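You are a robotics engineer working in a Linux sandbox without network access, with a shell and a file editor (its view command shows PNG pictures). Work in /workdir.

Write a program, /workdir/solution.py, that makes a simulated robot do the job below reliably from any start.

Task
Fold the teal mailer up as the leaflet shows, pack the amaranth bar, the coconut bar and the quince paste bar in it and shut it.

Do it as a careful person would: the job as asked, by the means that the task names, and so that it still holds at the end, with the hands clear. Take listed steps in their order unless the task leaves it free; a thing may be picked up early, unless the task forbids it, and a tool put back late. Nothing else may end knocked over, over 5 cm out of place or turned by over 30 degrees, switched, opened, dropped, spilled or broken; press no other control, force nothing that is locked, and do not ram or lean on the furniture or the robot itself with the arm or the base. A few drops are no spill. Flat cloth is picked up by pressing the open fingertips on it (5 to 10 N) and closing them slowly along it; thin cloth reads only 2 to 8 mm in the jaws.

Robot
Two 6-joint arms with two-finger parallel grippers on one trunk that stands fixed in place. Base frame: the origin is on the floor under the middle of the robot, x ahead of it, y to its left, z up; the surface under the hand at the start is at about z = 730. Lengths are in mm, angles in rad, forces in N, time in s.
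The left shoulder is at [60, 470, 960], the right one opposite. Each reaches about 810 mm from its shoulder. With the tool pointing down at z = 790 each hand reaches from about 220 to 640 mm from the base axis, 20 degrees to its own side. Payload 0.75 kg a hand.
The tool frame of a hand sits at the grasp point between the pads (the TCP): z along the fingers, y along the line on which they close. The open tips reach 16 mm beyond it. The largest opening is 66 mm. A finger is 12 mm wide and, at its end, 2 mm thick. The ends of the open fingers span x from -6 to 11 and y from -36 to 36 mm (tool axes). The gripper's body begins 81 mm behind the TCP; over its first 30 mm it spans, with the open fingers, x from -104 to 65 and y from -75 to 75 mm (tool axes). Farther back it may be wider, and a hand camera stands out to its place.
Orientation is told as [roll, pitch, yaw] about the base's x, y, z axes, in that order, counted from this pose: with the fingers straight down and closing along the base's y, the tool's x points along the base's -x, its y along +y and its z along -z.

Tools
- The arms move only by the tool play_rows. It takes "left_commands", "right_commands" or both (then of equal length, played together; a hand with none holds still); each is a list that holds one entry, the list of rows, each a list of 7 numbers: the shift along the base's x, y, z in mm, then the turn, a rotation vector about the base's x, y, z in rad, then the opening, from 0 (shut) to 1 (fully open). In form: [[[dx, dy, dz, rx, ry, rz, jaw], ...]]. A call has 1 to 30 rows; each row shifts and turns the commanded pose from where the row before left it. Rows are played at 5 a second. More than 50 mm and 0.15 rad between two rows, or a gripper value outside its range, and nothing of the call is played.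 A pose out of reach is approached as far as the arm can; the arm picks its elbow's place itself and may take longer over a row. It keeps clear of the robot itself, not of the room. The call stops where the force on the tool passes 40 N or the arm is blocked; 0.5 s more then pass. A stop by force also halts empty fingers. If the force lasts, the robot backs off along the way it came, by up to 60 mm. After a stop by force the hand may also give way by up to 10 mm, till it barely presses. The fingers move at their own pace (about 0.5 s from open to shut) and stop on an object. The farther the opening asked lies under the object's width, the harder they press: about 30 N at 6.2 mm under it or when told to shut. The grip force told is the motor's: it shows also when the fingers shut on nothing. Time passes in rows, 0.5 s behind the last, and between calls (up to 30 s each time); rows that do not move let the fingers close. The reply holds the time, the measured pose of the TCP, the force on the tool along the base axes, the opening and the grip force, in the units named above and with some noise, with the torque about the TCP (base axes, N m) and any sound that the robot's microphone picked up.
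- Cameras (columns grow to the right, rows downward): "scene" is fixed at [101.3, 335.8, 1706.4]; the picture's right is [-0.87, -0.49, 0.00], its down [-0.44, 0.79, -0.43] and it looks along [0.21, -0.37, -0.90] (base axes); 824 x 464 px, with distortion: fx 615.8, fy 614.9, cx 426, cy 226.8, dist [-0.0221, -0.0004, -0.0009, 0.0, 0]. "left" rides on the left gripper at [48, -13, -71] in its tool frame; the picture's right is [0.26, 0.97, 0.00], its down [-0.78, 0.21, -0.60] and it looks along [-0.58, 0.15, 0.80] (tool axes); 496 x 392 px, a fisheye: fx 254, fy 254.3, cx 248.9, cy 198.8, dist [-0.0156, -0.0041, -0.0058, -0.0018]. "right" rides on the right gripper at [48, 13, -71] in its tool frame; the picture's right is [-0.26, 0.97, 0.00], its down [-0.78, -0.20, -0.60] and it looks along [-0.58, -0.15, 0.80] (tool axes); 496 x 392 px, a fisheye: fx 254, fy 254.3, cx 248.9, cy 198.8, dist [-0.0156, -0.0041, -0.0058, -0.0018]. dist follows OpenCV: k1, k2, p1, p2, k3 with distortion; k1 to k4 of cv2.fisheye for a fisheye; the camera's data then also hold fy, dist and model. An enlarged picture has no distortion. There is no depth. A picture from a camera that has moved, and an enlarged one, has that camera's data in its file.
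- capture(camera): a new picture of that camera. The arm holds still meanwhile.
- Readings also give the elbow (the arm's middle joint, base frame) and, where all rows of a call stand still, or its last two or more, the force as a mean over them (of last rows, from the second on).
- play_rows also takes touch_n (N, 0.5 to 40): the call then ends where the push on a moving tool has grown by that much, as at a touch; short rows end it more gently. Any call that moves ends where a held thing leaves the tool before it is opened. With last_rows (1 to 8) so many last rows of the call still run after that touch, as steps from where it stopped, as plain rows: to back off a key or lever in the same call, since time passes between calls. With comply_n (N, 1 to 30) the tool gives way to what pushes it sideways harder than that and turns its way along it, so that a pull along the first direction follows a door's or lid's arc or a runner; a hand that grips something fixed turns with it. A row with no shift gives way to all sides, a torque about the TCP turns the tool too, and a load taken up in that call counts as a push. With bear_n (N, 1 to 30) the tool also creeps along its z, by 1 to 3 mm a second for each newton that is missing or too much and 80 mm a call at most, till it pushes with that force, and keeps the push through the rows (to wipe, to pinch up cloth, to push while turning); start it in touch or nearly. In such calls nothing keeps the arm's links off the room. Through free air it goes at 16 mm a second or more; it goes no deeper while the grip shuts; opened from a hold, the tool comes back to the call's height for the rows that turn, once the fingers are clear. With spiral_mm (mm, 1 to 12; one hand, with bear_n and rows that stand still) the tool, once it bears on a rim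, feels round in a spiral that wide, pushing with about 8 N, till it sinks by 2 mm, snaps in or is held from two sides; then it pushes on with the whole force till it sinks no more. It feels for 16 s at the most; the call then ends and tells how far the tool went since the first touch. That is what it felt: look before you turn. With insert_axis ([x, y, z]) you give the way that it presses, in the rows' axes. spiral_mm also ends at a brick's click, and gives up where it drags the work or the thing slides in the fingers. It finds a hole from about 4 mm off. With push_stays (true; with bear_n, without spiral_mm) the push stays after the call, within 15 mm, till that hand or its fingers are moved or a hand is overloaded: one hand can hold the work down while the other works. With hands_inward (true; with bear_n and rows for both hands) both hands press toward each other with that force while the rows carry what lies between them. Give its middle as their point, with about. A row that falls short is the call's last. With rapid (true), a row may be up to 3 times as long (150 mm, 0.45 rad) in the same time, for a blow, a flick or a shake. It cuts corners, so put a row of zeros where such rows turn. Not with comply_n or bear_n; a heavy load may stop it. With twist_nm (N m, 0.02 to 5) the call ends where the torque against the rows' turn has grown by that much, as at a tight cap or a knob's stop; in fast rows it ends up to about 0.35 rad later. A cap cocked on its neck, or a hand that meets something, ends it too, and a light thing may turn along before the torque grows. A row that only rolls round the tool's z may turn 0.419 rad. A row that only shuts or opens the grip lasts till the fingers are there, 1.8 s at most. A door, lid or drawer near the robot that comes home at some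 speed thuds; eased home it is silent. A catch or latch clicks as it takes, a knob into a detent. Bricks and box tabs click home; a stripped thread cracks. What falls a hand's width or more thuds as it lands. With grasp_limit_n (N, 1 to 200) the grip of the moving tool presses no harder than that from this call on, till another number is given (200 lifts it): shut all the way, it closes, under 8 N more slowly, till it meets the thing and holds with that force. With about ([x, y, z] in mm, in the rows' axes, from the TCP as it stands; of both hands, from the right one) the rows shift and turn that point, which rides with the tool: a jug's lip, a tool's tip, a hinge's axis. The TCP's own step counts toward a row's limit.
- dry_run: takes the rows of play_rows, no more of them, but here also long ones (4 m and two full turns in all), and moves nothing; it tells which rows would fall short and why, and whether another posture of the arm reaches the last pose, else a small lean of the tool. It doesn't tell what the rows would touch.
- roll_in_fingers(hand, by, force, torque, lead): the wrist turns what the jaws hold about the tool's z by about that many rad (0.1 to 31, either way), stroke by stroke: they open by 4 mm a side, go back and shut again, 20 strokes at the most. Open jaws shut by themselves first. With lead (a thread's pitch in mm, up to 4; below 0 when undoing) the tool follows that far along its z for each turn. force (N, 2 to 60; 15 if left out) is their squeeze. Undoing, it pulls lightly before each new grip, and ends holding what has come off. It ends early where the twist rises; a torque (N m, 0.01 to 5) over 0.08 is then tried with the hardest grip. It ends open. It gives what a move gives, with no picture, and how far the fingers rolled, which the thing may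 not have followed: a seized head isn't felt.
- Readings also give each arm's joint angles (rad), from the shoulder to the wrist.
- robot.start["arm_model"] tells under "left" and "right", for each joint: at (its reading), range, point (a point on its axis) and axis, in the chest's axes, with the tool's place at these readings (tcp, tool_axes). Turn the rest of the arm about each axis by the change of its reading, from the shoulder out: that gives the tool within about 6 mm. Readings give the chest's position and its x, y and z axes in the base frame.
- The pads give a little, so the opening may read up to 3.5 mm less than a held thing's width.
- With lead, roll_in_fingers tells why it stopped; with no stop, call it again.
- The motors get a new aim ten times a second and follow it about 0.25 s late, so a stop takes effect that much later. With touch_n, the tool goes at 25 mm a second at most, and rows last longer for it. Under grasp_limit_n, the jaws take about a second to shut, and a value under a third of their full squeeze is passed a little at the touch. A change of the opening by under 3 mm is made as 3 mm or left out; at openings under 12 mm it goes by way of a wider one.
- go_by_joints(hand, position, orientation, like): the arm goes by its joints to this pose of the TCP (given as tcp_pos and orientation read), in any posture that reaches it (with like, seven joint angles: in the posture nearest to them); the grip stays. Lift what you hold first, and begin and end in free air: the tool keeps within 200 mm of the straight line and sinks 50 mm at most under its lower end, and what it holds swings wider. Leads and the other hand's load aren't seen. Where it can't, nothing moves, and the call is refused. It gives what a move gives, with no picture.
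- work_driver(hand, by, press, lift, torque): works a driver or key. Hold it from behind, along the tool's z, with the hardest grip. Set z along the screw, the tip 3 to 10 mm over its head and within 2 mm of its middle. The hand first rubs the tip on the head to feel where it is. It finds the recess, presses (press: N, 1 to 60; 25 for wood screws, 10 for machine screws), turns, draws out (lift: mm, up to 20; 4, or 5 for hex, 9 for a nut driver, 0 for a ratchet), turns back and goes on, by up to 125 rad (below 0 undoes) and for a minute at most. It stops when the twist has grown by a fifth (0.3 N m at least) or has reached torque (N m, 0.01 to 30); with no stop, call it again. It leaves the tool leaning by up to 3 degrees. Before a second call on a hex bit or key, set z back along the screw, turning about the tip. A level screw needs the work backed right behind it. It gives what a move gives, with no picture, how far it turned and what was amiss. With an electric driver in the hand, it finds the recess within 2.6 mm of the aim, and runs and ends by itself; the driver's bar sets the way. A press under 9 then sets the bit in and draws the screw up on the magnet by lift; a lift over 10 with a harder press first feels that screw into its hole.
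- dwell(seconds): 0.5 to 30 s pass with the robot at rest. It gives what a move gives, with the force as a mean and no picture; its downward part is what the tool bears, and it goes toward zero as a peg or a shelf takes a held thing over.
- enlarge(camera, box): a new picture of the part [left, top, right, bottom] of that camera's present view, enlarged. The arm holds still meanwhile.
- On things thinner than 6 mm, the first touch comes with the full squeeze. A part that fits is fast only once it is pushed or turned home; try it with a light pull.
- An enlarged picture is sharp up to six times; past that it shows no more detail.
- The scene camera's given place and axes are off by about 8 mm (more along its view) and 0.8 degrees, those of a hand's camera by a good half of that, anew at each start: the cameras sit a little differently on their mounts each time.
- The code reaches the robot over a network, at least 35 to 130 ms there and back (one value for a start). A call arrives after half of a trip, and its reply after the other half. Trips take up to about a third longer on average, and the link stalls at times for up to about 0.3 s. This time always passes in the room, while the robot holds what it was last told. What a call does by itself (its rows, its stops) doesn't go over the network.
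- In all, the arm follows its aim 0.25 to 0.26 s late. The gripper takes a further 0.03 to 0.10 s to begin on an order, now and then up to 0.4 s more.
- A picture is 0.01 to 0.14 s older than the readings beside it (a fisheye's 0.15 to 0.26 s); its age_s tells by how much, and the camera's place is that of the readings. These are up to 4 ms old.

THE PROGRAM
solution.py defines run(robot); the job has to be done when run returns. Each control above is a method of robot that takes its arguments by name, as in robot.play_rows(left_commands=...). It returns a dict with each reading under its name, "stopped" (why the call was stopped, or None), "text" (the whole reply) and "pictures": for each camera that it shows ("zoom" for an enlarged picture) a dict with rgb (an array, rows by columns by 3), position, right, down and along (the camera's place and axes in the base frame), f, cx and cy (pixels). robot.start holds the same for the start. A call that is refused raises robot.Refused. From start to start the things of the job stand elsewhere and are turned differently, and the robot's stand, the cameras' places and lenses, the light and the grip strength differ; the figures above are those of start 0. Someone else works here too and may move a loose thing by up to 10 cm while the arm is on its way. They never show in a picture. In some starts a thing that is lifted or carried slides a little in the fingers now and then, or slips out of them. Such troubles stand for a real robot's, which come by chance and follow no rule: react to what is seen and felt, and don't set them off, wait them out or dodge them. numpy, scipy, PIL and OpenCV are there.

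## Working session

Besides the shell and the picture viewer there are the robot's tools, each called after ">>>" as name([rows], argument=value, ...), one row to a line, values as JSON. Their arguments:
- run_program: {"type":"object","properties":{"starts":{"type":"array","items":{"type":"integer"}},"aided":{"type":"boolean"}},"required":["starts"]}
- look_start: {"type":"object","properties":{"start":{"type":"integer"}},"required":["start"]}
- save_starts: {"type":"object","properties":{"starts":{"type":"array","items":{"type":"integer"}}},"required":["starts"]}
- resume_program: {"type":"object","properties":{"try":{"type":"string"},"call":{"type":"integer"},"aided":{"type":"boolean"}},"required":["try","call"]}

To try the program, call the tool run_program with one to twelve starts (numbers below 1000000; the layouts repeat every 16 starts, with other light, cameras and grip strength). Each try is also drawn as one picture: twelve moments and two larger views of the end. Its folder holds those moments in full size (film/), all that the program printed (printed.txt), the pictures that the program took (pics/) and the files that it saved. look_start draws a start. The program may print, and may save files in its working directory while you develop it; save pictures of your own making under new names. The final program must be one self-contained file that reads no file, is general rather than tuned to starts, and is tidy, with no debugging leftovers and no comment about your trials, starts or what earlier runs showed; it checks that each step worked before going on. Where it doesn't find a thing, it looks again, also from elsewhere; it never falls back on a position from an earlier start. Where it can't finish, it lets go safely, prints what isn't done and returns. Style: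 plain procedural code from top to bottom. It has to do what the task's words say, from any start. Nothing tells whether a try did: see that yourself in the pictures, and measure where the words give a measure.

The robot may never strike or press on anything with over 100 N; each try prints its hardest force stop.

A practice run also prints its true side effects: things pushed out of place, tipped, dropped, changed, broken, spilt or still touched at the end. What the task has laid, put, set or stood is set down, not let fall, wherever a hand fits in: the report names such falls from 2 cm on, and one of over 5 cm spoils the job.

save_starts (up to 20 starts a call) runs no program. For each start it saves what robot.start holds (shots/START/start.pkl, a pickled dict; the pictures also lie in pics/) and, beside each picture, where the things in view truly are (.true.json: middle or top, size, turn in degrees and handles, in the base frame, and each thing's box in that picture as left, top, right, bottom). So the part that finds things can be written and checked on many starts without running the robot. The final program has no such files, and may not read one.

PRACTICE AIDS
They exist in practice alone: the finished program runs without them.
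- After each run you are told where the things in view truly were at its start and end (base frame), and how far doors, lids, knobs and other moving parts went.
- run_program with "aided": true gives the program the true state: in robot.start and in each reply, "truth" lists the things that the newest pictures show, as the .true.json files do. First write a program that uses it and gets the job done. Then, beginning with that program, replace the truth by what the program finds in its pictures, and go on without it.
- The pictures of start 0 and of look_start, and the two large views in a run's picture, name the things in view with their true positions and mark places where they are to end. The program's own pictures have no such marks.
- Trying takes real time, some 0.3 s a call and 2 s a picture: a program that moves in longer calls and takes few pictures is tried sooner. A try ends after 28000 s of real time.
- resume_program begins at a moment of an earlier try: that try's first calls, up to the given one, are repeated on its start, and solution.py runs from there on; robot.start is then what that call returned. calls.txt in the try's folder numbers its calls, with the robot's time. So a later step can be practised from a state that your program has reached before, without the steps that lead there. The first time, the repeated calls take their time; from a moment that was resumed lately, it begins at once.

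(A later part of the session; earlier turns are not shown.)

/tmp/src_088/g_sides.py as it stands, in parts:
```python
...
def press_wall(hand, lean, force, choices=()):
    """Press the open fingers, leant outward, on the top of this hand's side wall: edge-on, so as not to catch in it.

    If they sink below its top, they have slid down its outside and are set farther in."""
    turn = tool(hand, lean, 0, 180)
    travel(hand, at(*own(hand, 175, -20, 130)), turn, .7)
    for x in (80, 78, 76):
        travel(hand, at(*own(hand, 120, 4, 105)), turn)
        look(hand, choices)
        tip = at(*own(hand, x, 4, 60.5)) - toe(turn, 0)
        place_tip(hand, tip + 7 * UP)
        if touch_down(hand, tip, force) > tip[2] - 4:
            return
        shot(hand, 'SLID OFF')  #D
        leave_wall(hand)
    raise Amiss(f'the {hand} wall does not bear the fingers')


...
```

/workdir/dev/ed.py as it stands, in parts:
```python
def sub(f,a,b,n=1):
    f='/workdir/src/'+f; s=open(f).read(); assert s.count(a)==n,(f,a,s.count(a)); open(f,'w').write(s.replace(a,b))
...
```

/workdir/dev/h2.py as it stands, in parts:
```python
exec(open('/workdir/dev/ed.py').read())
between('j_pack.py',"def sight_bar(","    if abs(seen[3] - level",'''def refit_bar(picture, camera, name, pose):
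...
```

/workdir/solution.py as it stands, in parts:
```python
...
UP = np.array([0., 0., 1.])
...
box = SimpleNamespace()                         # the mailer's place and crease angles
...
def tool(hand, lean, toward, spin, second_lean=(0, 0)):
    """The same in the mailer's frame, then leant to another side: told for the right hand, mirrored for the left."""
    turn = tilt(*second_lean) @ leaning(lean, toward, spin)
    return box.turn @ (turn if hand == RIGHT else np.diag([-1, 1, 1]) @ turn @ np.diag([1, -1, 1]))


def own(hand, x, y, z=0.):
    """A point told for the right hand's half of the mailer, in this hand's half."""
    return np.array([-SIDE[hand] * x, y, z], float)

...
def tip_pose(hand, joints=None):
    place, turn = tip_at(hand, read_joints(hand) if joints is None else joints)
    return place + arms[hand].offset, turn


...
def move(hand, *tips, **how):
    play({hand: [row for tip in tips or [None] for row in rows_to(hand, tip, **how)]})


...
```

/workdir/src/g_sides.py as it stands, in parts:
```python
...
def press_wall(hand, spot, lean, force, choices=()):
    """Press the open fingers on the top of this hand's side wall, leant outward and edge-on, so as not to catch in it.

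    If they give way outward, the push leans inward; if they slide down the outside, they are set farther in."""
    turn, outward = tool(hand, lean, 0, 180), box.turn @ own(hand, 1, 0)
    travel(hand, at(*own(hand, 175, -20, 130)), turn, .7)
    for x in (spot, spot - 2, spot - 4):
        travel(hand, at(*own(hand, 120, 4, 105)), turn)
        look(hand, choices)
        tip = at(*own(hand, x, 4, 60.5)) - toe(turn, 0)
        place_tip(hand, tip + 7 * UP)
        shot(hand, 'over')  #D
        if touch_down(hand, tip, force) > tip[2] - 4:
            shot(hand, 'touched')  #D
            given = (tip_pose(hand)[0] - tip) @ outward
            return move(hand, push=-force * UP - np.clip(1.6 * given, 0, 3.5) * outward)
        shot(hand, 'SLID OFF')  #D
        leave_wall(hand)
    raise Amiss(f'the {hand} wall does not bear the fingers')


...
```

```bash
cd /workdir; cat dev/sec.sh; cat dev/mk.sh; for s in 227 214 211 174 202 228 229 231 233 235 236 237; do echo "== $s"; sh dev/sec.sh 094 $s 22 99 400 | grep -E 'over|touched|holding|SLID|AMISS' | cut -c1-260 | head -8; done
```

```text
# usage: sec.sh RUN start fromSTEP toSTEP [maxlines]
sed -n "/^STEP $3 /,/^STEP $4 /p" /workdir/runs/$1_start$2/log.txt | grep -v CHECK | sed 's/  */ /g; s/\[ /[/g; s/ | err $//; s/; the commanded pose is now the measured one//' | cut -c1-190 | head -${5:-40}
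cd /workdir; cat src/[a-y]_*.py dev/harness.py dev/$1.py > solution.py; python3 -m py_compile solution.py
== 227
[511 t=1089] over (378,-35,-89,t0) tip [-78 3 69] miss [0 0 0] F [1 2 1] w 46.9
[513 t=1091] touched (378,-35,-89,t0) tip [-78 4 65] miss [-1 0 1] F [1 2 22] w 46.9
[515 t=1092] holding Ltop=82 (378,-35,-89,t0) tip [-79 5 65] miss [-2 0 0] F [-8 -4 19] w 47.2
[521 t=1104] holding Ltop=82 (378,-36,-89,t0) tip [-75 1 65] miss [-1 1 0] F [-8 -3 20] w 47.2
[549 t=1134] holding Ltop=82 (378,-37,-89,t0) tip [-72 3 65] miss [0 1 0] F [-5 -1 19] w 47.2
== 214
[495 t=1047] over (376,-33,-89,t0) tip [-77 4 71] miss [0 0 0] F [-3 -3 1] w 45.9
[497 t=1049] touched (376,-34,-89,t0) tip [-81 6 63] miss [-4 2 -1] F [0 1 18] w 45.9
[499 t=1050] holding Ltop=82 (376,-34,-89,t0) tip [-81 5 63] miss [-4 1 -2] F [-3 0 7] w 45.9
[505 t=1062] holding Ltop=82 (305,-30,-113,t0) tip [-77 1 63] miss [-1 -2 -2] F [-1 0 1] w 45.9
[508 t=1065] AMISS shut the lid | the right camera does not see the mailer as it should lie | at ['shut_lid', 'tip_lid', 'measure']
[545 t=1144] over (372,-41,-90,t0) tip [-77 4 72] miss [0 0 0] F [-4 -3 2] w 46.5
[547 t=1146] touched (372,-41,-90,t0) tip [-79 5 65] miss [-2 1 0] F [1 3 20] w 46.2
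[549 t=1148] holding Ltop=82 (372,-41,-90,t0) tip [-79 5 65] miss [-2 1 0] F [-3 1 7] w 46.2
== 211
[484 t=1059] over (380,-37,-90,t0) tip [-79 3 69] miss [0 0 0] F [1 1 1] w 47.6
[486 t=1061] touched (380,-37,-90,t0) tip [-79 3 66] miss [-1 -1 1] F [1 1 20] w 47.6
[488 t=1062] holding Ltop=86 (380,-37,-90,t0) tip [-78 3 66] miss [-1 -1 1] F [-6 -4 18] w 47.6
[494 t=1074] holding Ltop=86 (381,-38,-90,t0) tip [-75 0 66] miss [-1 -1 1] F [-8 -5 20] w 47.6
[522 t=1106] holding Ltop=86 (381,-38,-90,t0) tip [-76 2 66] miss [0 0 1] F [-5 -3 19] w 47.6
== 174
[542 t=1143] over (374,-28,-89,t0) tip [-76 3 71] miss [0 0 0] F [3 4 -4] w 45.1
[544 t=1145] touched (374,-29,-89,t0) tip [-79 8 65] miss [-2 4 0] F [1 2 20] w 45.1
[546 t=1146] holding Louter=90 Ltop=80 (373,-32,-89,t0) tip [-76 6 65] miss [2 2 1] F [-4 -1 8] w 44.9
[552 t=1157] holding Ltop=80 (297,-24,-117,t0) tip [-74 4 66] miss [5 0 1] F [-1 0 2] w 45.1
[555 t=1161] AMISS shut the lid | the right camera does not see the mailer as it should lie | at ['shut_lid', 'tip_lid', 'measure']
[592 t=1240] over (372,-36,-89,t0) tip [-78 5 71] miss [0 0 0] F [-3 -3 2] w 46.3
[594 t=1242] touched Ltop=83 Linner=96 LBear=91 (372,-36,-89,t0) tip [-78 4 65] miss [-1 0 1] F [1 2 22] w 46.3
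[596 t=1243] holding Ltop=88 Linner=92 (372,-36,-89,t0) tip [-77 5 66] miss [0 1 1] F [-4 -2 16] w 46.3
== 202
[639 t=1288] over (376,-38,-89,t0) tip [-76 3 72] miss [0 0 0] F [-2 -4 2] w 45.0
[641 t=1290] touched Ltop=87 Linner=92 (376,-38,-89,t0) tip [-78 5 65] miss [-1 1 0] F [0 2 24] w 45.0
[643 t=1291] holding Ltop=95 Linner=84 (376,-38,-89,t0) tip [-76 3 65] miss [1 -1 0] F [-1 0 16] w 45.0
[649 t=1302] holding Ltop=95 (340,-18,-117,t0) tip [-69 3 62] miss [4 -7 -2] F [1 -3 16] w 44.6
[652 t=1306] AMISS shut the lid | the right camera does not see the mailer as it should lie | at ['shut_lid', 'tip_lid', 'measure']
[690 t=1386] over Lwing=95 (370,-40,-89,t0) tip [-76 5 73] miss [0 0 0] F [-3 -2 2] w 46.4
[692 t=1388] touched Lwing=91 (370,-40,-89,t0) tip [-76 3 66] miss [1 -1 2] F [2 1 22] w 46.4
[694 t=1389] holding Ltop=95 (370,-40,-89,t0) tip [-76 3 66] miss [1 -1 2] F [2 1 21] w 46.4
== 228
[527 t=1103] over (376,-38,-91,t0) tip [-76 5 72] miss [0 0 0] F [-1 1 -3] w 45.0
[529 t=1105] touched Louter=90 Linner=95 (376,-38,-91,t0) tip [-77 4 65] miss [0 0 0] F [-1 2 21] w 45.0
[531 t=1106] holding Ltop=85 (376,-38,-91,t0) tip [-77 4 65] miss [0 0 0] F [-1 1 23] w 45.0
[537 t=1118] holding Ltop=85 (376,-38,-91,t0) tip [-77 6 65] miss [-1 0 0] F [0 1 22] w 45.1
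[565 t=1148] holding Ltop=85 (376,-38,-91,t0) tip [-78 7 65] miss [-1 0 0] F [-1 1 22] w 45.1
== 229
[537 t=1132] over (375,-38,-90,t0) tip [-78 3 70] miss [0 0 0] F [1 0 2] w 44.9
[539 t=1133] touched Ltop=84 Linner=95 (375,-38,-90,t0) tip [-78 4 65] miss [-1 0 1] F [-1 2 22] w 44.9
[541 t=1134] holding Ltop=85 (375,-38,-90,t0) tip [-78 4 65] miss [-1 0 1] F [-8 -5 18] w 44.5
[547 t=1146] holding Ltop=88 (375,-38,-90,t0) tip [-73 4 66] miss [1 1 1] F [-2 -1 17] w 44.9
[575 t=1179] holding Ltop=95 (375,-38,-90,t0) tip [-72 4 65] miss [3 0 1] F [1 0 15] w 44.9
== 231
[531 t=1120] over (376,-40,-92,t0) tip [-78 6 71] miss [0 0 0] F [-3 -3 3] w 45.8
[533 t=1123] touched front=89 Linner=84 Ltop=95 (376,-40,-92,t0) tip [-77 5 65] miss [0 1 1] F [3 1 22] w 45.8
[535 t=1124] holding Ltop=95 (376,-40,-92,t0) tip [-77 5 65] miss [0 1 1] F [3 1 22] w 45.8
[541 t=1136] holding Ltop=95 (375,-40,-92,t0) tip [-77 2 65] miss [0 -1 1] F [1 1 21] w 45.8
[569 t=1166] holding Ltop=95 (376,-40,-92,t0) tip [-75 2 65] miss [-1 -1 1] F [1 0 21] w 45.8
== 233
[548 t=1163] over (374,-33,-90,t0) tip [-76 4 72] miss [0 0 0] F [-3 -3 2] w 46.4
[550 t=1165] touched Louter=90 (374,-33,-90,t0) tip [-78 3 66] miss [-1 -1 1] F [-2 1 24] w 46.6
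[552 t=1166] holding Ltop=83 (374,-33,-90,t0) tip [-78 3 65] miss [-1 -1 1] F [-1 1 22] w 46.6
[558 t=1178] holding Ltop=83 (374,-33,-90,t0) tip [-77 2 64] miss [-2 -1 0] F [-1 0 21] w 46.4
[586 t=1209] holding Ltop=83 (374,-33,-90,t0) tip [-77 3 64] miss [-2 -1 0] F [0 2 21] w 46.4
== 235
[525 t=1106] over (384,-28,-89,t0) tip [-77 4 71] miss [0 0 0] F [-3 -2 2] w 45.3
[527 t=1108] touched Louter=90 (384,-28,-89,t0) tip [-79 6 65] miss [-2 2 0] F [1 2 22] w 45.3
[529 t=1109] holding Ltop=81 (384,-28,-89,t0) tip [-79 6 65] miss [-2 2 0] F [-7 0 18] w 45.3
[535 t=1120] holding Ltop=81 (384,-28,-89,t0) tip [-77 8 65] miss [-1 2 0] F [-7 0 19] w 45.3
[563 t=1150] holding Ltop=82 (384,-29,-89,t0) tip [-76 9 65] miss [-1 2 0] F [-6 0 16] w 45.3
== 236
[530 t=1102] over (379,-29,-89,t0) tip [-77 4 72] miss [0 0 0] F [-2 -3 2] w 45.2
[532 t=1104] touched Linner=84 Ltop=95 (379,-29,-89,t0) tip [-76 2 65] miss [1 -2 1] F [3 3 21] w 45.2
[534 t=1105] holding Ltop=95 (379,-29,-89,t0) tip [-76 2 65] miss [1 -2 1] F [3 1 21] w 45.2
[540 t=1117] holding Ltop=95 (379,-29,-89,t0) tip [-73 2 65] miss [1 -2 1] F [3 2 22] w 45.2
[568 t=1146] holding Ltop=95 (379,-29,-89,t0) tip [-74 3 65] miss [0 -3 1] F [2 1 21] w 45.2
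== 237
[537 t=1147] over (375,-29,-89,t0) tip [-77 4 71] miss [0 0 0] F [-4 -3 1] w 45.0
[539 t=1149] touched (375,-29,-89,t0) tip [-79 6 66] miss [-2 2 1] F [3 4 22] w 45.0
[541 t=1150] holding Louter=90 Ltop=82 (375,-30,-89,t0) tip [-79 6 65] miss [-2 2 1] F [-7 -1 18] w 45.0
[547 t=1162] holding Ltop=82 (375,-30,-89,t0) tip [-75 7 65] miss [-1 2 1] F [-8 -2 20] w 45.0
[575 t=1193] holding Ltop=82 (375,-31,-89,t0) tip [-72 9 65] miss [-1 2 1] F [-4 0 17] w 45.0
```

```bash
cd /workdir; python3 - <<'EOF'
exec(open('/workdir/dev/ed.py').read())
sub('g_sides.py', '''    If they give way outward, the push leans inward; if they slide down the outside, they are set farther in."""
    turn, outward = tool(hand, lean, 0, 180), box.turn @ own(hand, 1, 0)
''', '''    If they sink below its top, they have slid down its outside and are set farther in."""
    turn = tool(hand, lean, 0, 180)
''')
sub('g_sides.py', '''            given = (tip_pose(hand)[0] - tip) @ outward
            return move(hand, push=-force * UP - np.clip(1.6 * given, 0, 3.5) * outward)
''', '''            return
''')
EOF
python3 dev/final.py; wc -l solution.py; diff runs/089_start212/solution.py solution.py
```

```text
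unused top: ['run']
undefined: set()
unused in crease_tuck {'angle'}
attrs never read: set()
2215 lines; >120: 0 >130: []
2214 solution.py
70a71
> WALL_TOP = 80.                                  # the x of the middle of a rolled side wall's top
908c909
<     world.bar_points = np.zeros((0, 3))
---
>     world.bar_points, world.wall_spot = np.zeros((0, 3)), WALL_TOP
1494c1495
<             press_wall(hand, 40, 18)
---
>             press_wall(hand, WALL_TOP, 40, 18)
1529,1530c1530,1531
< def press_wall(hand, lean, force, choices=()):
<     """Press the open fingers, leant outward, on the top of this hand's side wall: edge-on, so as not to catch in it.
---
> def press_wall(hand, spot, lean, force, choices=()):
>     """Press the open fingers on the top of this hand's side wall, leant outward and edge-on, so as not to catch in it.
1535c1536
<     for x in (80, 78, 76):
---
>     for x in (spot, spot - 2, spot - 4):
1652c1653
<     press_wall(LEFT, 55, 14, [{'lid': lid} for lid in range(-50, 91, 5)])
---
>     press_wall(LEFT, world.wall_spot, 55, 14, [{'lid': lid} for lid in range(-50, 91, 5)])
1660a1662
>         world.wall_spot -= 1.5
1668a1671
>             world.wall_spot += 2                # the left wing catches on fingers that stand too far in
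1857c1860,1863
< PLATFORM_POINTS = np.array([(x, y, 833) for x in (130, 168) for y in range(-300, 401, 25)], float)
---
> PLATFORM_EDGE = (182, 836)                      # its x and z
> # Balls round the hand that must keep clear of the platform: their middle in the tool frame and their radius.
> HAND_BALLS = np.array([(x, side * y, z, radius) for side in (-1, 1) for x, y, z, radius in
>                        ((1, 26, -5, 28), (3, 33, -42, 39), (-4, 40, -86, 47), (41, 0, -82, 31))], float)
1859c1865
< GRIPS = sorted(product(range(0, 41, 8), range(-10, 11, 5), (0, 12, -12, 24, -24)),
---
> GRIPS = sorted(product(range(-16, 41, 8), range(-15, 11, 5), (0, 12, -12, 24, -24)),
1886a1893,1902
> def is_handy(tip, turn):
>     """Whether the left hand gets to this pose with a well bent wrist and clear of the robot's platform."""
>     if not in_easy_reach(LEFT, tip, turn, .15):
>         return False
>     joints = joints_for(LEFT, tip, turn)
>     place, turn = forward(LEFT, joints)
>     gaps = np.maximum((place + HAND_BALLS[:, :3] @ turn.T)[:, ::2] - PLATFORM_EDGE, 0)
>     return abs(joints[3]) < 1.9 and (np.linalg.norm(gaps, axis=1) > HAND_BALLS[:, 3]).all()
> 
> 
1889,1890c1905,1906
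<     return (in_easy_reach(LEFT, tip, turn) and in_easy_reach(LEFT, tip - 90 * turn[:, 2], turn)
<             and is_clear(HAND_BODY + OPEN_FINGERS, tip, turn, np.vstack([obstacles, PLATFORM_POINTS])))
---
>     return (all(is_handy(tip - back * turn[:, 2], turn) for back in (0, 90, 45))
>             and is_clear(HAND_BODY + OPEN_FINGERS, tip, turn, obstacles))
1914a1931,1937
> def can_carry(pose, turn, goal, turned):
>     """Whether the wrist stays bent all the way from one bar's place to another."""
>     ways = np.linspace([*pose[:2], table_height() + 35, 0, 0, 0],
>                        [*goal[:2], table_height() + 35, *turn_of(turned @ turn.T)], 9)
>     return all(in_easy_reach(LEFT, way[:3], turn_by(way[3:]) @ turn, .15) for way in ways)
> 
> 
1925c1948
<             if can_take(goal, turned, obstacles, level):
---
>             if can_take(goal, turned, obstacles, level) and can_carry(pose, turn, goal, turned):
2153c2176
<     if world.carried and holds_bar():
---
>     if world.carried and holds_bar() and np.linalg.norm(tip_pose(LEFT)[0] - world.taken_at[0]) > 15:
```

```bash
cd /workdir; cp -r src /tmp/src_095
```

```text
(no output)
```

>>> run_program(starts=[240,241,242,243,244,245,246,247,248,249,250,251])

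```text
start 240: the program ran to its end; ended at 1190 s after 541 calls; force stops 0; side effects: none; picture: runs/095_start240/film.png
truly, at the start (base frame, mm): teal mailer middle [243.0, -29.0, 731.0], turned -93.0 degrees; amaranth bar middle [468.0, 235.0, 738.0], turned 36.0 degrees; teal mailer inside top [247.0, -29.0, 733.0], turned -93.0 degrees; coconut bar middle [345.0, 233.0, 738.0], turned -76.0 degrees; quince paste bar middle [437.0, 145.0, 738.0], turned -8.0 degrees; teal mailer back wall middle [324.0, -34.0, 731.0], turned to -0.0 degrees (shut 90.0, open 0.0); teal mailer lid middle [404.0, -38.0, 731.0], turned to -0.0 degrees (shut 90.0, open 0.0); teal mailer right lid wing middle [399.0, -131.0, 731.0], turned to 0.0 degrees (shut 90.0, open 0.0); teal mailer right back ear middle [317.0, -136.0, 731.0], turned to 0.0 degrees (shut 90.0, open 0.0); teal mailer left lid wing middle [409.0, 55.0, 731.0], turned to 0.0 degrees (shut 90.0, open 0.0); teal mailer left back ear middle [328.0, 69.0, 731.0], turned to 0.0 degrees (shut 90.0, open 0.0); teal mailer tuck flap middle [479.0, -42.0, 731.0], turned to -0.0 degrees (shut 90.0, open 0.0); teal mailer right outer wall middle [237.0, -142.0, 731.0], turned to -0.0 degrees (shut 90.0, open 0.0); teal mailer left outer wall middle [249.0, 84.0, 731.0], turned to -0.0 degrees (shut 90.0, open 0.0); teal mailer left inner wall middle [253.0, 148.0, 731.0], turned to -0.0 degrees (shut 90.0, open 0.0); teal mailer right wall top middle [235.0, -175.0, 731.0], turned to -0.0 degrees (shut 90.0, open 0.0)
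truly, at the end (base frame, mm): teal mailer middle [384.0, -29.0, 731.0], turned -89.0 degrees; amaranth bar middle [383.0, -35.0, 757.0], turned -89.0 degrees; teal mailer inside top [388.0, -29.0, 733.0], turned -89.0 degrees; coconut bar middle [383.0, -38.0, 773.0], turned -89.0 degrees; quince paste bar middle [381.0, -33.0, 741.0], turned -89.0 degrees; folded t-shirt middle [333.0, -385.0, 761.0], turned -89.0 degrees; folded t-shirt middle [325.0, -393.0, 740.0], turned -91.0 degrees; teal mailer right wall top middle [385.0, -110.0, 791.0], turned to 85.6 degrees (shut 90.0, open 0.0); teal mailer left wall top middle [383.0, 51.0, 791.0], turned to 86.8 degrees (shut 90.0, open 0.0); teal mailer right outer wall middle [385.0, -113.0, 761.0], turned to 89.5 degrees (shut 90.0, open 0.0); teal mailer right front ear middle [356.0, -110.0, 760.0], turned to 89.4 degrees (shut 90.0, open 0.0); teal mailer right inner wall middle [385.0, -106.0, 762.0], turned to 93.7 degrees (shut 90.0, open 0.0); teal mailer left outer wall middle [383.0, 54.0, 761.0], turned to 89.5 degrees (shut 90.0, open 0.0); teal mailer right lid wing middle [386.0, -99.0, 767.0], turned to 95.2 degrees (shut 90.0, open 0.0); teal mailer right back ear middle [414.0, -109.0, 759.0], turned to 89.5 degrees (shut 90.0, open 0.0); teal mailer left front ear middle [354.0, 50.0, 760.0], turned to 89.4 degrees (shut 90.0, open 0.0)
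truly, parts that move: teal mailer back wall turns from 90 (shut) to 0 (open) degrees: -0 at the start, -0 to 93.9 on the way, 90.7 at the end; teal mailer lid turns from 90 (shut) to 0 (open) degrees: -0 at the start, -83 to 91.4 on the way, 91.3 at the end; teal mailer right lid wing turns from 90 (shut) to 0 (open) degrees: 0 at the start, 0 to 159.3 on the way, 95.2 at the end; teal mailer right back ear turns from 90 (shut) to 0 (open) degrees: 0 at the start, -1.2 to 143.2 on the way, 89.5 at the end; teal mailer left lid wing turns from 90 (shut) to 0 (open) degrees: 0 at the start, 0 to 154.1 on the way, 91.5 at the end; teal mailer left back ear turns from 90 (shut) to 0 (open) degrees: 0 at the start, -8.2 to 151.8 on the way, 89.5 at the end; teal mailer tuck flap turns from 90 (shut) to 0 (open) degrees: -0 at the start, -0 to 142.4 on the way, 88.2 at the end; teal mailer right outer wall turns from 90 (shut) to 0 (open) degrees: -0 at the start, -0 to 90.5 on the way, 89.5 at the end
make room on the table: the quince paste bar has been moved

start 241: the program ran to its end; ended at 1611 s after 709 calls; force stops 0; side effects: none; picture: runs/095_start241/film.png
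truly, at the start (base frame, mm): teal mailer middle [412.0, -172.0, 731.0], turned -144.0 degrees; amaranth bar middle [414.0, 88.0, 738.0], turned -7.0 degrees; teal mailer inside top [414.0, -175.0, 733.0], turned -144.0 degrees; coconut bar middle [298.0, 120.0, 738.0], turned 11.0 degrees; quince paste bar middle [559.0, 105.0, 738.0], turned -37.0 degrees; teal mailer right back ear middle [376.0, -296.0, 731.0], turned to 0.0 degrees (shut 90.0, open 0.0); teal mailer back wall middle [459.0, -238.0, 731.0], turned to -0.0 degrees (shut 90.0, open 0.0); teal mailer right outer wall middle [320.0, -238.0, 731.0], turned to -0.0 degrees (shut 90.0, open 0.0); teal mailer right lid wing middle [430.0, -357.0, 731.0], turned to 0.0 degrees (shut 90.0, open 0.0); teal mailer right wall top middle [294.0, -257.0, 731.0], turned to -0.0 degrees (shut 90.0, open 0.0); teal mailer lid middle [506.0, -302.0, 731.0], turned to -0.0 degrees (shut 90.0, open 0.0); teal mailer left front ear middle [448.0, -47.0, 731.0], turned to -0.0 degrees (shut 90.0, open 0.0); teal mailer right inner wall middle [268.0, -276.0, 731.0], turned to -0.0 degrees (shut 90.0, open 0.0); teal mailer right front ear middle [282.0, -167.0, 731.0], turned to -0.0 degrees (shut 90.0, open 0.0); teal mailer front wall middle [365.0, -106.0, 731.0], turned to 0.0 degrees (shut 90.0, open 0.0); teal mailer left back ear middle [542.0, -176.0, 731.0], turned to 0.0 degrees (shut 90.0, open 0.0)
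truly, at the end (base frame, mm): teal mailer middle [370.0, -34.0, 731.0], turned -93.0 degrees; teal mailer inside top [374.0, -34.0, 733.0], turned -93.0 degrees; folded t-shirt middle [383.0, -485.0, 761.0], turned -89.0 degrees; teal mailer right wall top middle [365.0, -114.0, 791.0], turned to 85.3 degrees (shut 90.0, open 0.0); teal mailer left wall top middle [374.0, 46.0, 790.0], turned to 94.0 degrees (shut 90.0, open 0.0); folded t-shirt middle [375.0, -493.0, 740.0], turned -91.0 degrees; teal mailer right outer wall middle [365.0, -117.0, 761.0], turned to 89.5 degrees (shut 90.0, open 0.0); teal mailer left outer wall middle [374.0, 50.0, 761.0], turned to 89.5 degrees (shut 90.0, open 0.0); teal mailer right inner wall middle [365.0, -110.0, 762.0], turned to 94.0 degrees (shut 90.0, open 0.0); teal mailer right lid wing middle [367.0, -104.0, 767.0], turned to 95.0 degrees (shut 90.0, open 0.0); teal mailer left front ear middle [345.0, 48.0, 760.0], turned to 89.4 degrees (shut 90.0, open 0.0); teal mailer left inner wall middle [374.0, 43.0, 761.0], turned to 85.3 degrees (shut 90.0, open 0.0); teal mailer left lid wing middle [374.0, 36.0, 767.0], turned to 94.9 degrees (shut 90.0, open 0.0); teal mailer lid middle [370.0, -34.0, 788.0], turned to 91.3 degrees (shut 90.0, open 0.0); teal mailer front wall middle [318.0, -31.0, 761.0], turned to 89.1 degrees (shut 90.0, open 0.0); teal mailer back wall middle [420.0, -36.0, 761.0], turned to 91.3 degrees (shut 90.0, open 0.0)
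truly, parts that move: teal mailer right back ear turns from 90 (shut) to 0 (open) degrees: 0 at the start, -1.1 to 146.2 on the way, 89.4 at the end; teal mailer back wall turns from 90 (shut) to 0 (open) degrees: -0 at the start, -0 to 93.9 on the way, 91.3 at the end; teal mailer right outer wall turns from 90 (shut) to 0 (open) degrees: -0 at the start, -0 to 90.5 on the way, 89.5 at the end; teal mailer right lid wing turns from 90 (shut) to 0 (open) degrees: 0 at the start, 0 to 159.3 on the way, 95 at the end; teal mailer right wall top turns from 90 (shut) to 0 (open) degrees: -0 at the start, -0.1 to 99.7 on the way, 85.3 at the end; teal mailer lid turns from 90 (shut) to 0 (open) degrees: -0 at the start, -82.7 to 91.4 on the way, 91.3 at the end; teal mailer left front ear turns from 90 (shut) to 0 (open) degrees: -0 at the start, -11 to 146.3 on the way, 89.4 at the end; teal mailer right inner wall turns from 90 (shut) to 0 (open) degrees: -0 at the start, -0 to 108.7 on the way, 94 at the end
shut the lid: the left fingers have slipped off the wall
shut the lid: something is in the way of the lid
shut the lid: something is in the way of the lid

start 242: the program ran to its end; ended at 1261 s after 573 calls; force stops 0; side effects: none; picture: runs/095_start242/film.png
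truly, at the start (base frame, mm): teal mailer middle [337.0, -115.0, 731.0], turned -56.0 degrees; amaranth bar middle [429.0, 137.0, 738.0], turned 8.0 degrees; teal mailer inside top [340.0, -113.0, 733.0], turned -56.0 degrees; coconut bar middle [301.0, 150.0, 738.0], turned 9.0 degrees; quince paste bar middle [605.0, 141.0, 738.0], turned -95.0 degrees; teal mailer left back ear middle [346.0, 14.0, 731.0], turned to 0.0 degrees (shut 90.0, open 0.0); teal mailer left lid wing middle [418.0, 52.0, 731.0], turned to 0.0 degrees (shut 90.0, open 0.0); teal mailer left inner wall middle [237.0, 33.0, 731.0], turned to -0.0 degrees (shut 90.0, open 0.0); teal mailer front wall middle [270.0, -160.0, 731.0], turned to 0.0 degrees (shut 90.0, open 0.0); teal mailer left wall top middle [255.0, 6.0, 731.0], turned to -0.0 degrees (shut 90.0, open 0.0); teal mailer right front ear middle [328.0, -244.0, 731.0], turned to -0.0 degrees (shut 90.0, open 0.0); teal mailer right outer wall middle [400.0, -209.0, 731.0], turned to -0.0 degrees (shut 90.0, open 0.0); teal mailer left outer wall middle [274.0, -21.0, 731.0], turned to -0.0 degrees (shut 90.0, open 0.0); teal mailer back wall middle [404.0, -70.0, 731.0], turned to -0.0 degrees (shut 90.0, open 0.0); teal mailer right wall top middle [418.0, -236.0, 731.0], turned to -0.0 degrees (shut 90.0, open 0.0); teal mailer left front ear middle [213.0, -74.0, 731.0], turned to -0.0 degrees (shut 90.0, open 0.0)
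truly, at the end (base frame, mm): teal mailer middle [374.0, -37.0, 731.0], turned -90.0 degrees; amaranth bar middle [373.0, -43.0, 741.0], turned -89.0 degrees; teal mailer inside top [378.0, -37.0, 733.0], turned -90.0 degrees; coconut bar middle [372.0, -44.0, 757.0], turned -89.0 degrees; quince paste bar middle [371.0, -40.0, 773.0], turned -89.0 degrees; folded t-shirt middle [383.0, -435.0, 761.0], turned -89.0 degrees; folded t-shirt middle [375.0, -443.0, 740.0], turned -91.0 degrees; teal mailer right wall top middle [374.0, -117.0, 791.0], turned to 82.2 degrees (shut 90.0, open 0.0); teal mailer left wall top middle [373.0, 43.0, 791.0], turned to 82.9 degrees (shut 90.0, open 0.0); teal mailer right outer wall middle [374.0, -120.0, 761.0], turned to 89.6 degrees (shut 90.0, open 0.0); teal mailer right front ear middle [345.0, -117.0, 760.0], turned to 89.4 degrees (shut 90.0, open 0.0); teal mailer right inner wall middle [374.0, -113.0, 763.0], turned to 97.0 degrees (shut 90.0, open 0.0); teal mailer right lid wing middle [375.0, -106.0, 767.0], turned to 97.5 degrees (shut 90.0, open 0.0); teal mailer right back ear middle [403.0, -117.0, 759.0], turned to 89.5 degrees (shut 90.0, open 0.0); teal mailer left outer wall middle [373.0, 47.0, 761.0], turned to 89.6 degrees (shut 90.0, open 0.0); teal mailer left front ear middle [344.0, 43.0, 760.0], turned to 89.4 degrees (shut 90.0, open 0.0)
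truly, parts that move: teal mailer left back ear turns from 90 (shut) to 0 (open) degrees: 0 at the start, -7.7 to 153.2 on the way, 89.5 at the end; teal mailer left lid wing turns from 90 (shut) to 0 (open) degrees: 0 at the start, 0 to 154.2 on the way, 92.2 at the end; teal mailer left inner wall turns from 90 (shut) to 0 (open) degrees: -0 at the start, -0 to 109.6 on the way, 96.3 at the end; teal mailer front wall turns from 90 (shut) to 0 (open) degrees: 0 at the start, 0 to 139.7 on the way, 89.1 at the end; teal mailer left wall top turns from 90 (shut) to 0 (open) degrees: -0 at the start, -0.1 to 95.2 on the way, 82.9 at the end; teal mailer right front ear turns from 90 (shut) to 0 (open) degrees: -0 at the start, -10.2 to 143.1 on the way, 89.4 at the end; teal mailer right outer wall turns from 90 (shut) to 0 (open) degrees: -0 at the start, -0.1 to 90.5 on the way, 89.6 at the end; teal mailer left outer wall turns from 90 (shut) to 0 (open) degrees: -0 at the start, -0 to 90.6 on the way, 89.6 at the end

start 243: the program ran to its end; ended at 1145 s after 530 calls; force stops 0; side effects: none; picture: runs/095_start243/film.png
truly, at the start (base frame, mm): teal mailer middle [348.0, -111.0, 731.0], turned -68.0 degrees; amaranth bar middle [469.0, 162.0, 738.0], turned -83.0 degrees; teal mailer inside top [352.0, -110.0, 733.0], turned -68.0 degrees; coconut bar middle [371.0, 143.0, 738.0], turned 134.0 degrees; quince paste bar middle [570.0, 153.0, 738.0], turned 21.0 degrees; teal mailer front wall middle [274.0, -142.0, 731.0], turned to 0.0 degrees (shut 90.0, open 0.0); teal mailer right front ear middle [314.0, -236.0, 731.0], turned to -0.0 degrees (shut 90.0, open 0.0); teal mailer right outer wall middle [391.0, -216.0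, 731.0], turned to -0.0 degrees (shut 90.0, open 0.0); teal mailer back wall middle [424.0, -80.0, 731.0], turned to -0.0 degrees (shut 90.0, open 0.0); teal mailer left front ear middle [236.0, -46.0, 731.0], turned to -0.0 degrees (shut 90.0, open 0.0); teal mailer left outer wall middle [306.0, -6.0, 731.0], turned to -0.0 degrees (shut 90.0, open 0.0); teal mailer right wall top middle [404.0, -246.0, 731.0], turned to -0.0 degrees (shut 90.0, open 0.0); teal mailer right back ear middle [461.0, -176.0, 731.0], turned to 0.0 degrees (shut 90.0, open 0.0); teal mailer left back ear middle [383.0, 14.0, 731.0], turned to 0.0 degrees (shut 90.0, open 0.0); teal mailer left wall top middle [293.0, 24.0, 731.0], turned to -0.0 degrees (shut 90.0, open 0.0); teal mailer right inner wall middle [416.0, -276.0, 731.0], turned to -0.0 degrees (shut 90.0, open 0.0)
truly, at the end (base frame, mm): teal mailer middle [378.0, -44.0, 731.0], turned -90.0 degrees; amaranth bar middle [379.0, -47.0, 773.0], turned -90.0 degrees; teal mailer inside top [382.0, -44.0, 733.0], turned -90.0 degrees; coconut bar middle [376.0, -47.0, 741.0], turned 90.0 degrees; quince paste bar middle [377.0, -47.0, 757.0], turned -89.0 degrees; folded t-shirt middle [383.0, -435.0, 761.0], turned -89.0 degrees; folded t-shirt middle [375.0, -443.0, 740.0], turned -91.0 degrees; teal mailer right wall top middle [378.0, -124.0, 791.0], turned to 83.6 degrees (shut 90.0, open 0.0); teal mailer right outer wall middle [378.0, -127.0, 761.0], turned to 89.6 degrees (shut 90.0, open 0.0); teal mailer right front ear middle [349.0, -124.0, 760.0], turned to 89.4 degrees (shut 90.0, open 0.0); teal mailer left wall top middle [379.0, 36.0, 791.0], turned to 84.5 degrees (shut 90.0, open 0.0); teal mailer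 right inner wall middle [378.0, -120.0, 763.0], turned to 95.6 degrees (shut 90.0, open 0.0); teal mailer right lid wing middle [379.0, -114.0, 767.0], turned to 95.9 degrees (shut 90.0, open 0.0); teal mailer right back ear middle [407.0, -124.0, 759.0], turned to 89.5 degrees (shut 90.0, open 0.0); teal mailer left outer wall middle [379.0, 40.0, 761.0], turned to 89.5 degrees (shut 90.0, open 0.0); teal mailer left front ear middle [349.0, 36.0, 760.0], turned to 89.4 degrees (shut 90.0, open 0.0)
truly, parts that move: teal mailer front wall turns from 90 (shut) to 0 (open) degrees: 0 at the start, 0 to 139.2 on the way, 89.1 at the end; teal mailer right front ear turns from 90 (shut) to 0 (open) degrees: -0 at the start, -9.1 to 147.8 on the way, 89.4 at the end; teal mailer right outer wall turns from 90 (shut) to 0 (open) degrees: -0 at the start, -0 to 90.5 on the way, 89.6 at the end; teal mailer back wall turns from 90 (shut) to 0 (open) degrees: -0 at the start, -0 to 94.5 on the way, 90.8 at the end; teal mailer left front ear turns from 90 (shut) to 0 (open) degrees: -0 at the start, -9.1 to 150.8 on the way, 89.4 at the end; teal mailer left outer wall turns from 90 (shut) to 0 (open) degrees: -0 at the start, -0 to 90.6 on the way, 89.5 at the end; teal mailer right wall top turns from 90 (shut) to 0 (open) degrees: -0 at the start, -0.1 to 98.5 on the way, 83.6 at the end; teal mailer right back ear turns from 90 (shut) to 0 (open) degrees: 0 at the start, -1.1 to 145.2 on the way, 89.5 at the end

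start 244: the program ran to its end; ended at 1456 s after 629 calls; force stops 0; side effects: none; picture: runs/095_start244/film.png
truly, at the start (base frame, mm): teal mailer middle [347.0, -99.0, 731.0], turned -66.0 degrees; amaranth bar middle [437.0, 149.0, 738.0], turned -96.0 degrees; teal mailer inside top [350.0, -97.0, 733.0], turned -66.0 degrees; coconut bar middle [350.0, 193.0, 738.0], turned 164.0 degrees; quince paste bar middle [604.0, 192.0, 738.0], turned -162.0 degrees; teal mailer back wall middle [421.0, -66.0, 731.0], turned to -0.0 degrees (shut 90.0, open 0.0); teal mailer right back ear middle [461.0, -160.0, 731.0], turned to 0.0 degrees (shut 90.0, open 0.0); teal mailer right outer wall middle [393.0, -202.0, 731.0], turned to -0.0 degrees (shut 90.0, open 0.0); teal mailer right wall top middle [406.0, -232.0, 731.0], turned to -0.0 degrees (shut 90.0, open 0.0); teal mailer front wall middle [273.0, -131.0, 731.0], turned to 0.0 degrees (shut 90.0, open 0.0); teal mailer right front ear middle [315.0, -224.0, 731.0], turned to -0.0 degrees (shut 90.0, open 0.0); teal mailer lid middle [493.0, -34.0, 731.0], turned to -0.0 degrees (shut 90.0, open 0.0); teal mailer right lid wing middle [532.0, -119.0, 731.0], turned to 0.0 degrees (shut 90.0, open 0.0); teal mailer right inner wall middle [419.0, -261.0, 731.0], turned to -0.0 degrees (shut 90.0, open 0.0); teal mailer left back ear middle [378.0, 27.0, 731.0], turned to 0.0 degrees (shut 90.0, open 0.0); teal mailer left outer wall middle [301.0, 5.0, 731.0], turned to -0.0 degrees (shut 90.0, open 0.0)
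truly, at the end (base frame, mm): teal mailer middle [375.0, -42.0, 732.0], turned -95.0 degrees; teal mailer inside top [379.0, -42.0, 733.0], turned -95.0 degrees; folded t-shirt middle [383.0, -435.0, 761.0], turned -89.0 degrees; folded t-shirt middle [375.0, -443.0, 740.0], turned -91.0 degrees; teal mailer right wall top middle [368.0, -121.0, 791.0], turned to 82.8 degrees (shut 90.0, open 0.0); teal mailer left wall top middle [381.0, 38.0, 790.0], turned to 94.8 degrees (shut 90.0, open 0.0); teal mailer right outer wall middle [368.0, -125.0, 761.0], turned to 89.6 degrees (shut 90.0, open 0.0); teal mailer right inner wall middle [369.0, -118.0, 763.0], turned to 96.5 degrees (shut 90.0, open 0.0); teal mailer right front ear middle [339.0, -119.0, 760.0], turned to 89.4 degrees (shut 90.0, open 0.0); teal mailer right lid wing middle [370.0, -111.0, 767.0], turned to 96.6 degrees (shut 90.0, open 0.0); teal mailer left outer wall middle [381.0, 42.0, 761.0], turned to 89.6 degrees (shut 90.0, open 0.0); teal mailer left front ear middle [352.0, 41.0, 760.0], turned to 89.4 degrees (shut 90.0, open 0.0); teal mailer left inner wall middle [381.0, 35.0, 761.0], turned to 84.4 degrees (shut 90.0, open 0.0); teal mailer left lid wing middle [381.0, 29.0, 767.0], turned to 93.0 degrees (shut 90.0, open 0.0); teal mailer left back ear middle [409.0, 36.0, 759.0], turned to 89.5 degrees (shut 90.0, open 0.0); teal mailer lid middle [375.0, -42.0, 788.0], turned to 91.4 degrees (shut 90.0, open 0.0)
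truly, parts that move: teal mailer back wall turns from 90 (shut) to 0 (open) degrees: -0 at the start, -0 to 94 on the way, 91.3 at the end; teal mailer right back ear turns from 90 (shut) to 0 (open) degrees: 0 at the start, -1.2 to 146.1 on the way, 89.4 at the end; teal mailer right outer wall turns from 90 (shut) to 0 (open) degrees: -0 at the start, -0 to 90.5 on the way, 89.6 at the end; teal mailer right wall top turns from 90 (shut) to 0 (open) degrees: -0 at the start, -0.8 to 98.4 on the way, 82.8 at the end; teal mailer front wall turns from 90 (shut) to 0 (open) degrees: 0 at the start, 0 to 139.6 on the way, 89.1 at the end; teal mailer right front ear turns from 90 (shut) to 0 (open) degrees: -0 at the start, -10 to 142.8 on the way, 89.4 at the end; teal mailer lid turns from 90 (shut) to 0 (open) degrees: -0 at the start, -82.6 to 91.4 on the way, 91.4 at the end; teal mailer right lid wing turns from 90 (shut) to 0 (open) degrees: 0 at the start, 0 to 163 on the way, 96.6 at the end
shut the lid: the left fingers have slipped off the wall
shut the lid: something is in the way of the lid
shut the lid: something is in the way of the lid

start 245: the program ran to its end; ended at 1152 s after 527 calls; force stops 0; side effects: none; picture: runs/095_start245/film.png
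truly, at the start (base frame, mm): teal mailer middle [339.0, -106.0, 731.0], turned -55.0 degrees; amaranth bar middle [634.0, 163.0, 738.0], turned -57.0 degrees; teal mailer inside top [342.0, -104.0, 733.0], turned -55.0 degrees; coconut bar middle [284.0, 167.0, 738.0], turned 32.0 degrees; quince paste bar middle [518.0, 150.0, 738.0], turned -32.0 degrees; teal mailer back wall middle [405.0, -60.0, 731.0], turned to -0.0 degrees (shut 90.0, open 0.0); teal mailer front wall middle [272.0, -152.0, 731.0], turned to 0.0 degrees (shut 90.0, open 0.0); teal mailer left outer wall middle [274.0, -13.0, 731.0], turned to -0.0 degrees (shut 90.0, open 0.0); teal mailer left back ear middle [346.0, 24.0, 731.0], turned to 0.0 degrees (shut 90.0, open 0.0); teal mailer right outer wall middle [403.0, -199.0, 731.0], turned to -0.0 degrees (shut 90.0, open 0.0); teal mailer left front ear middle [215.0, -67.0, 731.0], turned to -0.0 degrees (shut 90.0, open 0.0); teal mailer left wall top middle [255.0, 14.0, 731.0], turned to -0.0 degrees (shut 90.0, open 0.0); teal mailer right back ear middle [462.0, -145.0, 731.0], turned to 0.0 degrees (shut 90.0, open 0.0); teal mailer left lid wing middle [417.0, 62.0, 731.0], turned to 0.0 degrees (shut 90.0, open 0.0); teal mailer right front ear middle [332.0, -235.0, 731.0], turned to -0.0 degrees (shut 90.0, open 0.0); teal mailer lid middle [470.0, -14.0, 731.0], turned to -0.0 degrees (shut 90.0, open 0.0)
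truly, at the end (base frame, mm): teal mailer middle [368.0, -38.0, 731.0], turned -89.0 degrees; amaranth bar middle [367.0, -53.0, 773.0], turned -89.0 degrees; teal mailer inside top [372.0, -38.0, 733.0], turned -89.0 degrees; coconut bar middle [364.0, -45.0, 757.0], turned -89.0 degrees; quince paste bar middle [365.0, -46.0, 741.0], turned -89.0 degrees; folded t-shirt middle [383.0, -435.0, 761.0], turned -89.0 degrees; folded t-shirt middle [375.0, -443.0, 740.0], turned -91.0 degrees; teal mailer right wall top middle [369.0, -119.0, 791.0], turned to 84.3 degrees (shut 90.0, open 0.0); teal mailer left wall top middle [367.0, 42.0, 791.0], turned to 83.3 degrees (shut 90.0, open 0.0); teal mailer right outer wall middle [369.0, -122.0, 761.0], turned to 89.6 degrees (shut 90.0, open 0.0); teal mailer right front ear middle [340.0, -119.0, 760.0], turned to 89.4 degrees (shut 90.0, open 0.0); teal mailer right inner wall middle [369.0, -115.0, 763.0], turned to 94.9 degrees (shut 90.0, open 0.0); teal mailer right lid wing middle [370.0, -108.0, 767.0], turned to 96.5 degrees (shut 90.0, open 0.0); teal mailer right back ear middle [398.0, -118.0, 759.0], turned to 89.5 degrees (shut 90.0, open 0.0); teal mailer left outer wall middle [367.0, 45.0, 761.0], turned to 89.6 degrees (shut 90.0, open 0.0); teal mailer left front ear middle [338.0, 41.0, 760.0], turned to 89.7 degrees (shut 90.0, open 0.0)
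truly, parts that move: teal mailer back wall turns from 90 (shut) to 0 (open) degrees: -0 at the start, -0 to 95.2 on the way, 90.7 at the end; teal mailer front wall turns from 90 (shut) to 0 (open) degrees: 0 at the start, 0 to 140.5 on the way, 89.1 at the end; teal mailer left outer wall turns from 90 (shut) to 0 (open) degrees: -0 at the start, -0 to 91.3 on the way, 89.6 at the end; teal mailer left back ear turns from 90 (shut) to 0 (open) degrees: 0 at the start, -7.4 to 153.1 on the way, 89.5 at the end; teal mailer right outer wall turns from 90 (shut) to 0 (open) degrees: -0 at the start, -0.1 to 90.5 on the way, 89.6 at the end; teal mailer left front ear turns from 90 (shut) to 0 (open) degrees: -0 at the start, -11.9 to 157.2 on the way, 89.7 at the end; teal mailer left wall top turns from 90 (shut) to 0 (open) degrees: -0 at the start, -0.1 to 92.5 on the way, 83.3 at the end; teal mailer right back ear turns from 90 (shut) to 0 (open) degrees: 0 at the start, -1.2 to 150.2 on the way, 89.5 at the end

start 246: the program ran to its end; ended at 1261 s after 564 calls; force stops 0; side effects: none; picture: runs/095_start246/film.png
truly, at the start (base frame, mm): teal mailer middle [335.0, -59.0, 731.0], turned -71.0 degrees; amaranth bar middle [461.0, 186.0, 738.0], turned 88.0 degrees; teal mailer inside top [339.0, -57.0, 733.0], turned -71.0 degrees; coconut bar middle [308.0, 216.0, 738.0], turned -100.0 degrees; quince paste bar middle [589.0, 168.0, 738.0], turned 136.0 degrees; teal mailer right outer wall middle [372.0, -166.0, 731.0], turned to -0.0 degrees (shut 90.0, open 0.0); teal mailer front wall middle [259.0, -85.0, 731.0], turned to 0.0 degrees (shut 90.0, open 0.0); teal mailer right front ear middle [294.0, -181.0,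 731.0], turned to -0.0 degrees (shut 90.0, open 0.0); teal mailer right wall top middle [383.0, -197.0, 731.0], turned to -0.0 degrees (shut 90.0, open 0.0); teal mailer back wall middle [412.0, -32.0, 731.0], turned to -0.0 degrees (shut 90.0, open 0.0); teal mailer right back ear middle [444.0, -130.0, 731.0], turned to 0.0 degrees (shut 90.0, open 0.0); teal mailer right inner wall middle [393.0, -227.0, 731.0], turned to -0.0 degrees (shut 90.0, open 0.0); teal mailer left outer wall middle [299.0, 48.0, 731.0], turned to -0.0 degrees (shut 90.0, open 0.0); teal mailer left front ear middle [227.0, 12.0, 731.0], turned to -0.0 degrees (shut 90.0, open 0.0); teal mailer left back ear middle [377.0, 64.0, 731.0], turned to 0.0 degrees (shut 90.0, open 0.0); teal mailer left inner wall middle [278.0, 109.0, 731.0], turned to -0.0 degrees (shut 90.0, open 0.0)
truly, at the end (base frame, mm): teal mailer middle [378.0, -31.0, 731.0], turned -89.0 degrees; amaranth bar middle [378.0, -36.0, 741.0], turned 91.0 degrees; teal mailer inside top [382.0, -31.0, 733.0], turned -89.0 degrees; coconut bar middle [377.0, -36.0, 773.0], turned -90.0 degrees; quince paste bar middle [379.0, -36.0, 757.0], turned 91.0 degrees; folded t-shirt middle [383.0, -385.0, 761.0], turned -89.0 degrees; folded t-shirt middle [375.0, -393.0, 740.0], turned -91.0 degrees; teal mailer right wall top middle [379.0, -111.0, 791.0], turned to 84.8 degrees (shut 90.0, open 0.0); teal mailer left wall top middle [378.0, 50.0, 791.0], turned to 82.7 degrees (shut 90.0, open 0.0); teal mailer right outer wall middle [379.0, -114.0, 761.0], turned to 89.5 degrees (shut 90.0, open 0.0); teal mailer right front ear middle [350.0, -111.0, 760.0], turned to 89.4 degrees (shut 90.0, open 0.0); teal mailer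 left outer wall middle [378.0, 53.0, 761.0], turned to 89.6 degrees (shut 90.0, open 0.0); teal mailer right inner wall middle [379.0, -107.0, 762.0], turned to 94.5 degrees (shut 90.0, open 0.0); teal mailer left front ear middle [348.0, 49.0, 760.0], turned to 89.5 degrees (shut 90.0, open 0.0); teal mailer right lid wing middle [380.0, -100.0, 767.0], turned to 96.4 degrees (shut 90.0, open 0.0); teal mailer left inner wall middle [378.0, 46.0, 763.0], turned to 96.6 degrees (shut 90.0, open 0.0)
truly, parts that move: teal mailer right outer wall turns from 90 (shut) to 0 (open) degrees: -0 at the start, -0.1 to 90.5 on the way, 89.5 at the end; teal mailer front wall turns from 90 (shut) to 0 (open) degrees: 0 at the start, 0 to 139.1 on the way, 89.1 at the end; teal mailer right front ear turns from 90 (shut) to 0 (open) degrees: -0 at the start, -9 to 151.6 on the way, 89.4 at the end; teal mailer right wall top turns from 90 (shut) to 0 (open) degrees: -0 at the start, -0.1 to 98.5 on the way, 84.8 at the end; teal mailer back wall turns from 90 (shut) to 0 (open) degrees: -0 at the start, -0 to 94.1 on the way, 90.6 at the end; teal mailer right back ear turns from 90 (shut) to 0 (open) degrees: 0 at the start, -1.2 to 146.1 on the way, 89.5 at the end; teal mailer right inner wall turns from 90 (shut) to 0 (open) degrees: -0 at the start, -0 to 108.9 on the way, 94.5 at the end; teal mailer left outer wall turns from 90 (shut) to 0 (open) degrees: -0 at the start, -0 to 91.2 on the way, 89.6 at the end

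start 247: the program ran to its end; ended at 1185 s after 538 calls; force stops 0; side effects: none; picture: runs/095_start247/film.png
truly, at the start (base frame, mm): teal mailer middle [331.0, -114.0, 731.0], turned -60.0 degrees; amaranth bar middle [432.0, 159.0, 738.0], turned -179.0 degrees; teal mailer inside top [334.0, -112.0, 733.0], turned -60.0 degrees; coconut bar middle [312.0, 124.0, 738.0], turned -46.0 degrees; quince paste bar middle [577.0, 141.0, 738.0], turned -154.0 degrees; teal mailer front wall middle [261.0, -155.0, 731.0], turned to 0.0 degrees (shut 90.0, open 0.0); teal mailer right front ear middle [313.0, -243.0, 731.0], turned to -0.0 degrees (shut 90.0, open 0.0); teal mailer right outer wall middle [388.0, -212.0, 731.0], turned to -0.0 degrees (shut 90.0, open 0.0); teal mailer back wall middle [401.0, -73.0, 731.0], turned to -0.0 degrees (shut 90.0, open 0.0); teal mailer left front ear middle [211.0, -66.0, 731.0], turned to -0.0 degrees (shut 90.0, open 0.0); teal mailer right wall top middle [404.0, -240.0, 731.0], turned to -0.0 degrees (shut 90.0, open 0.0); teal mailer left outer wall middle [274.0, -16.0, 731.0], turned to -0.0 degrees (shut 90.0, open 0.0); teal mailer right back ear middle [451.0, -163.0, 731.0], turned to 0.0 degrees (shut 90.0, open 0.0); teal mailer right inner wall middle [420.0, -268.0, 731.0], turned to -0.0 degrees (shut 90.0, open 0.0); teal mailer left back ear middle [348.0, 14.0, 731.0], turned to 0.0 degrees (shut 90.0, open 0.0); teal mailer left wall top middle [258.0, 12.0, 731.0], turned to -0.0 degrees (shut 90.0, open 0.0)
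truly, at the end (base frame, mm): teal mailer middle [376.0, -40.0, 731.0], turned -91.0 degrees; amaranth bar middle [374.0, -41.0, 773.0], turned 89.0 degrees; teal mailer inside top [380.0, -40.0, 733.0], turned -91.0 degrees; coconut bar middle [372.0, -43.0, 741.0], turned -91.0 degrees; quince paste bar middle [373.0, -42.0, 757.0], turned 89.0 degrees; folded t-shirt middle [383.0, -435.0, 761.0], turned -89.0 degrees; folded t-shirt middle [375.0, -443.0, 740.0], turned -91.0 degrees; teal mailer right wall top middle [374.0, -120.0, 791.0], turned to 82.0 degrees (shut 90.0, open 0.0); teal mailer left wall top middle [378.0, 40.0, 791.0], turned to 83.2 degrees (shut 90.0, open 0.0); teal mailer right outer wall middle [374.0, -123.0, 761.0], turned to 89.6 degrees (shut 90.0, open 0.0); teal mailer right front ear middle [345.0, -119.0, 760.0], turned to 89.4 degrees (shut 90.0, open 0.0); teal mailer right inner wall middle [374.0, -116.0, 763.0], turned to 97.2 degrees (shut 90.0, open 0.0); teal mailer right lid wing middle [375.0, -109.0, 767.0], turned to 98.1 degrees (shut 90.0, open 0.0); teal mailer right back ear middle [402.0, -121.0, 759.0], turned to 89.5 degrees (shut 90.0, open 0.0); teal mailer left outer wall middle [378.0, 44.0, 761.0], turned to 89.6 degrees (shut 90.0, open 0.0); teal mailer left front ear middle [348.0, 41.0, 760.0], turned to 89.4 degrees (shut 90.0, open 0.0)
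truly, parts that move: teal mailer front wall turns from 90 (shut) to 0 (open) degrees: 0 at the start, 0 to 139.4 on the way, 89.1 at the end; teal mailer right front ear turns from 90 (shut) to 0 (open) degrees: -0 at the start, -9.5 to 146.6 on the way, 89.4 at the end; teal mailer right outer wall turns from 90 (shut) to 0 (open) degrees: -0 at the start, -0 to 90.5 on the way, 89.6 at the end; teal mailer back wall turns from 90 (shut) to 0 (open) degrees: -0 at the start, -0 to 93 on the way, 90.8 at the end; teal mailer left front ear turns from 90 (shut) to 0 (open) degrees: -0 at the start, -9.5 to 142.4 on the way, 89.4 at the end; teal mailer right wall top turns from 90 (shut) to 0 (open) degrees: -0 at the start, -0.7 to 98.8 on the way, 82 at the end; teal mailer left outer wall turns from 90 (shut) to 0 (open) degrees: -0 at the start, -0 to 90.6 on the way, 89.6 at the end; teal mailer right back ear turns from 90 (shut) to 0 (open) degrees: 0 at the start, -1.2 to 149.5 on the way, 89.5 at the end

start 248: the program ran to its end; ended at 1248 s after 572 calls; force stops 0; side effects: none; picture: runs/095_start248/film.png
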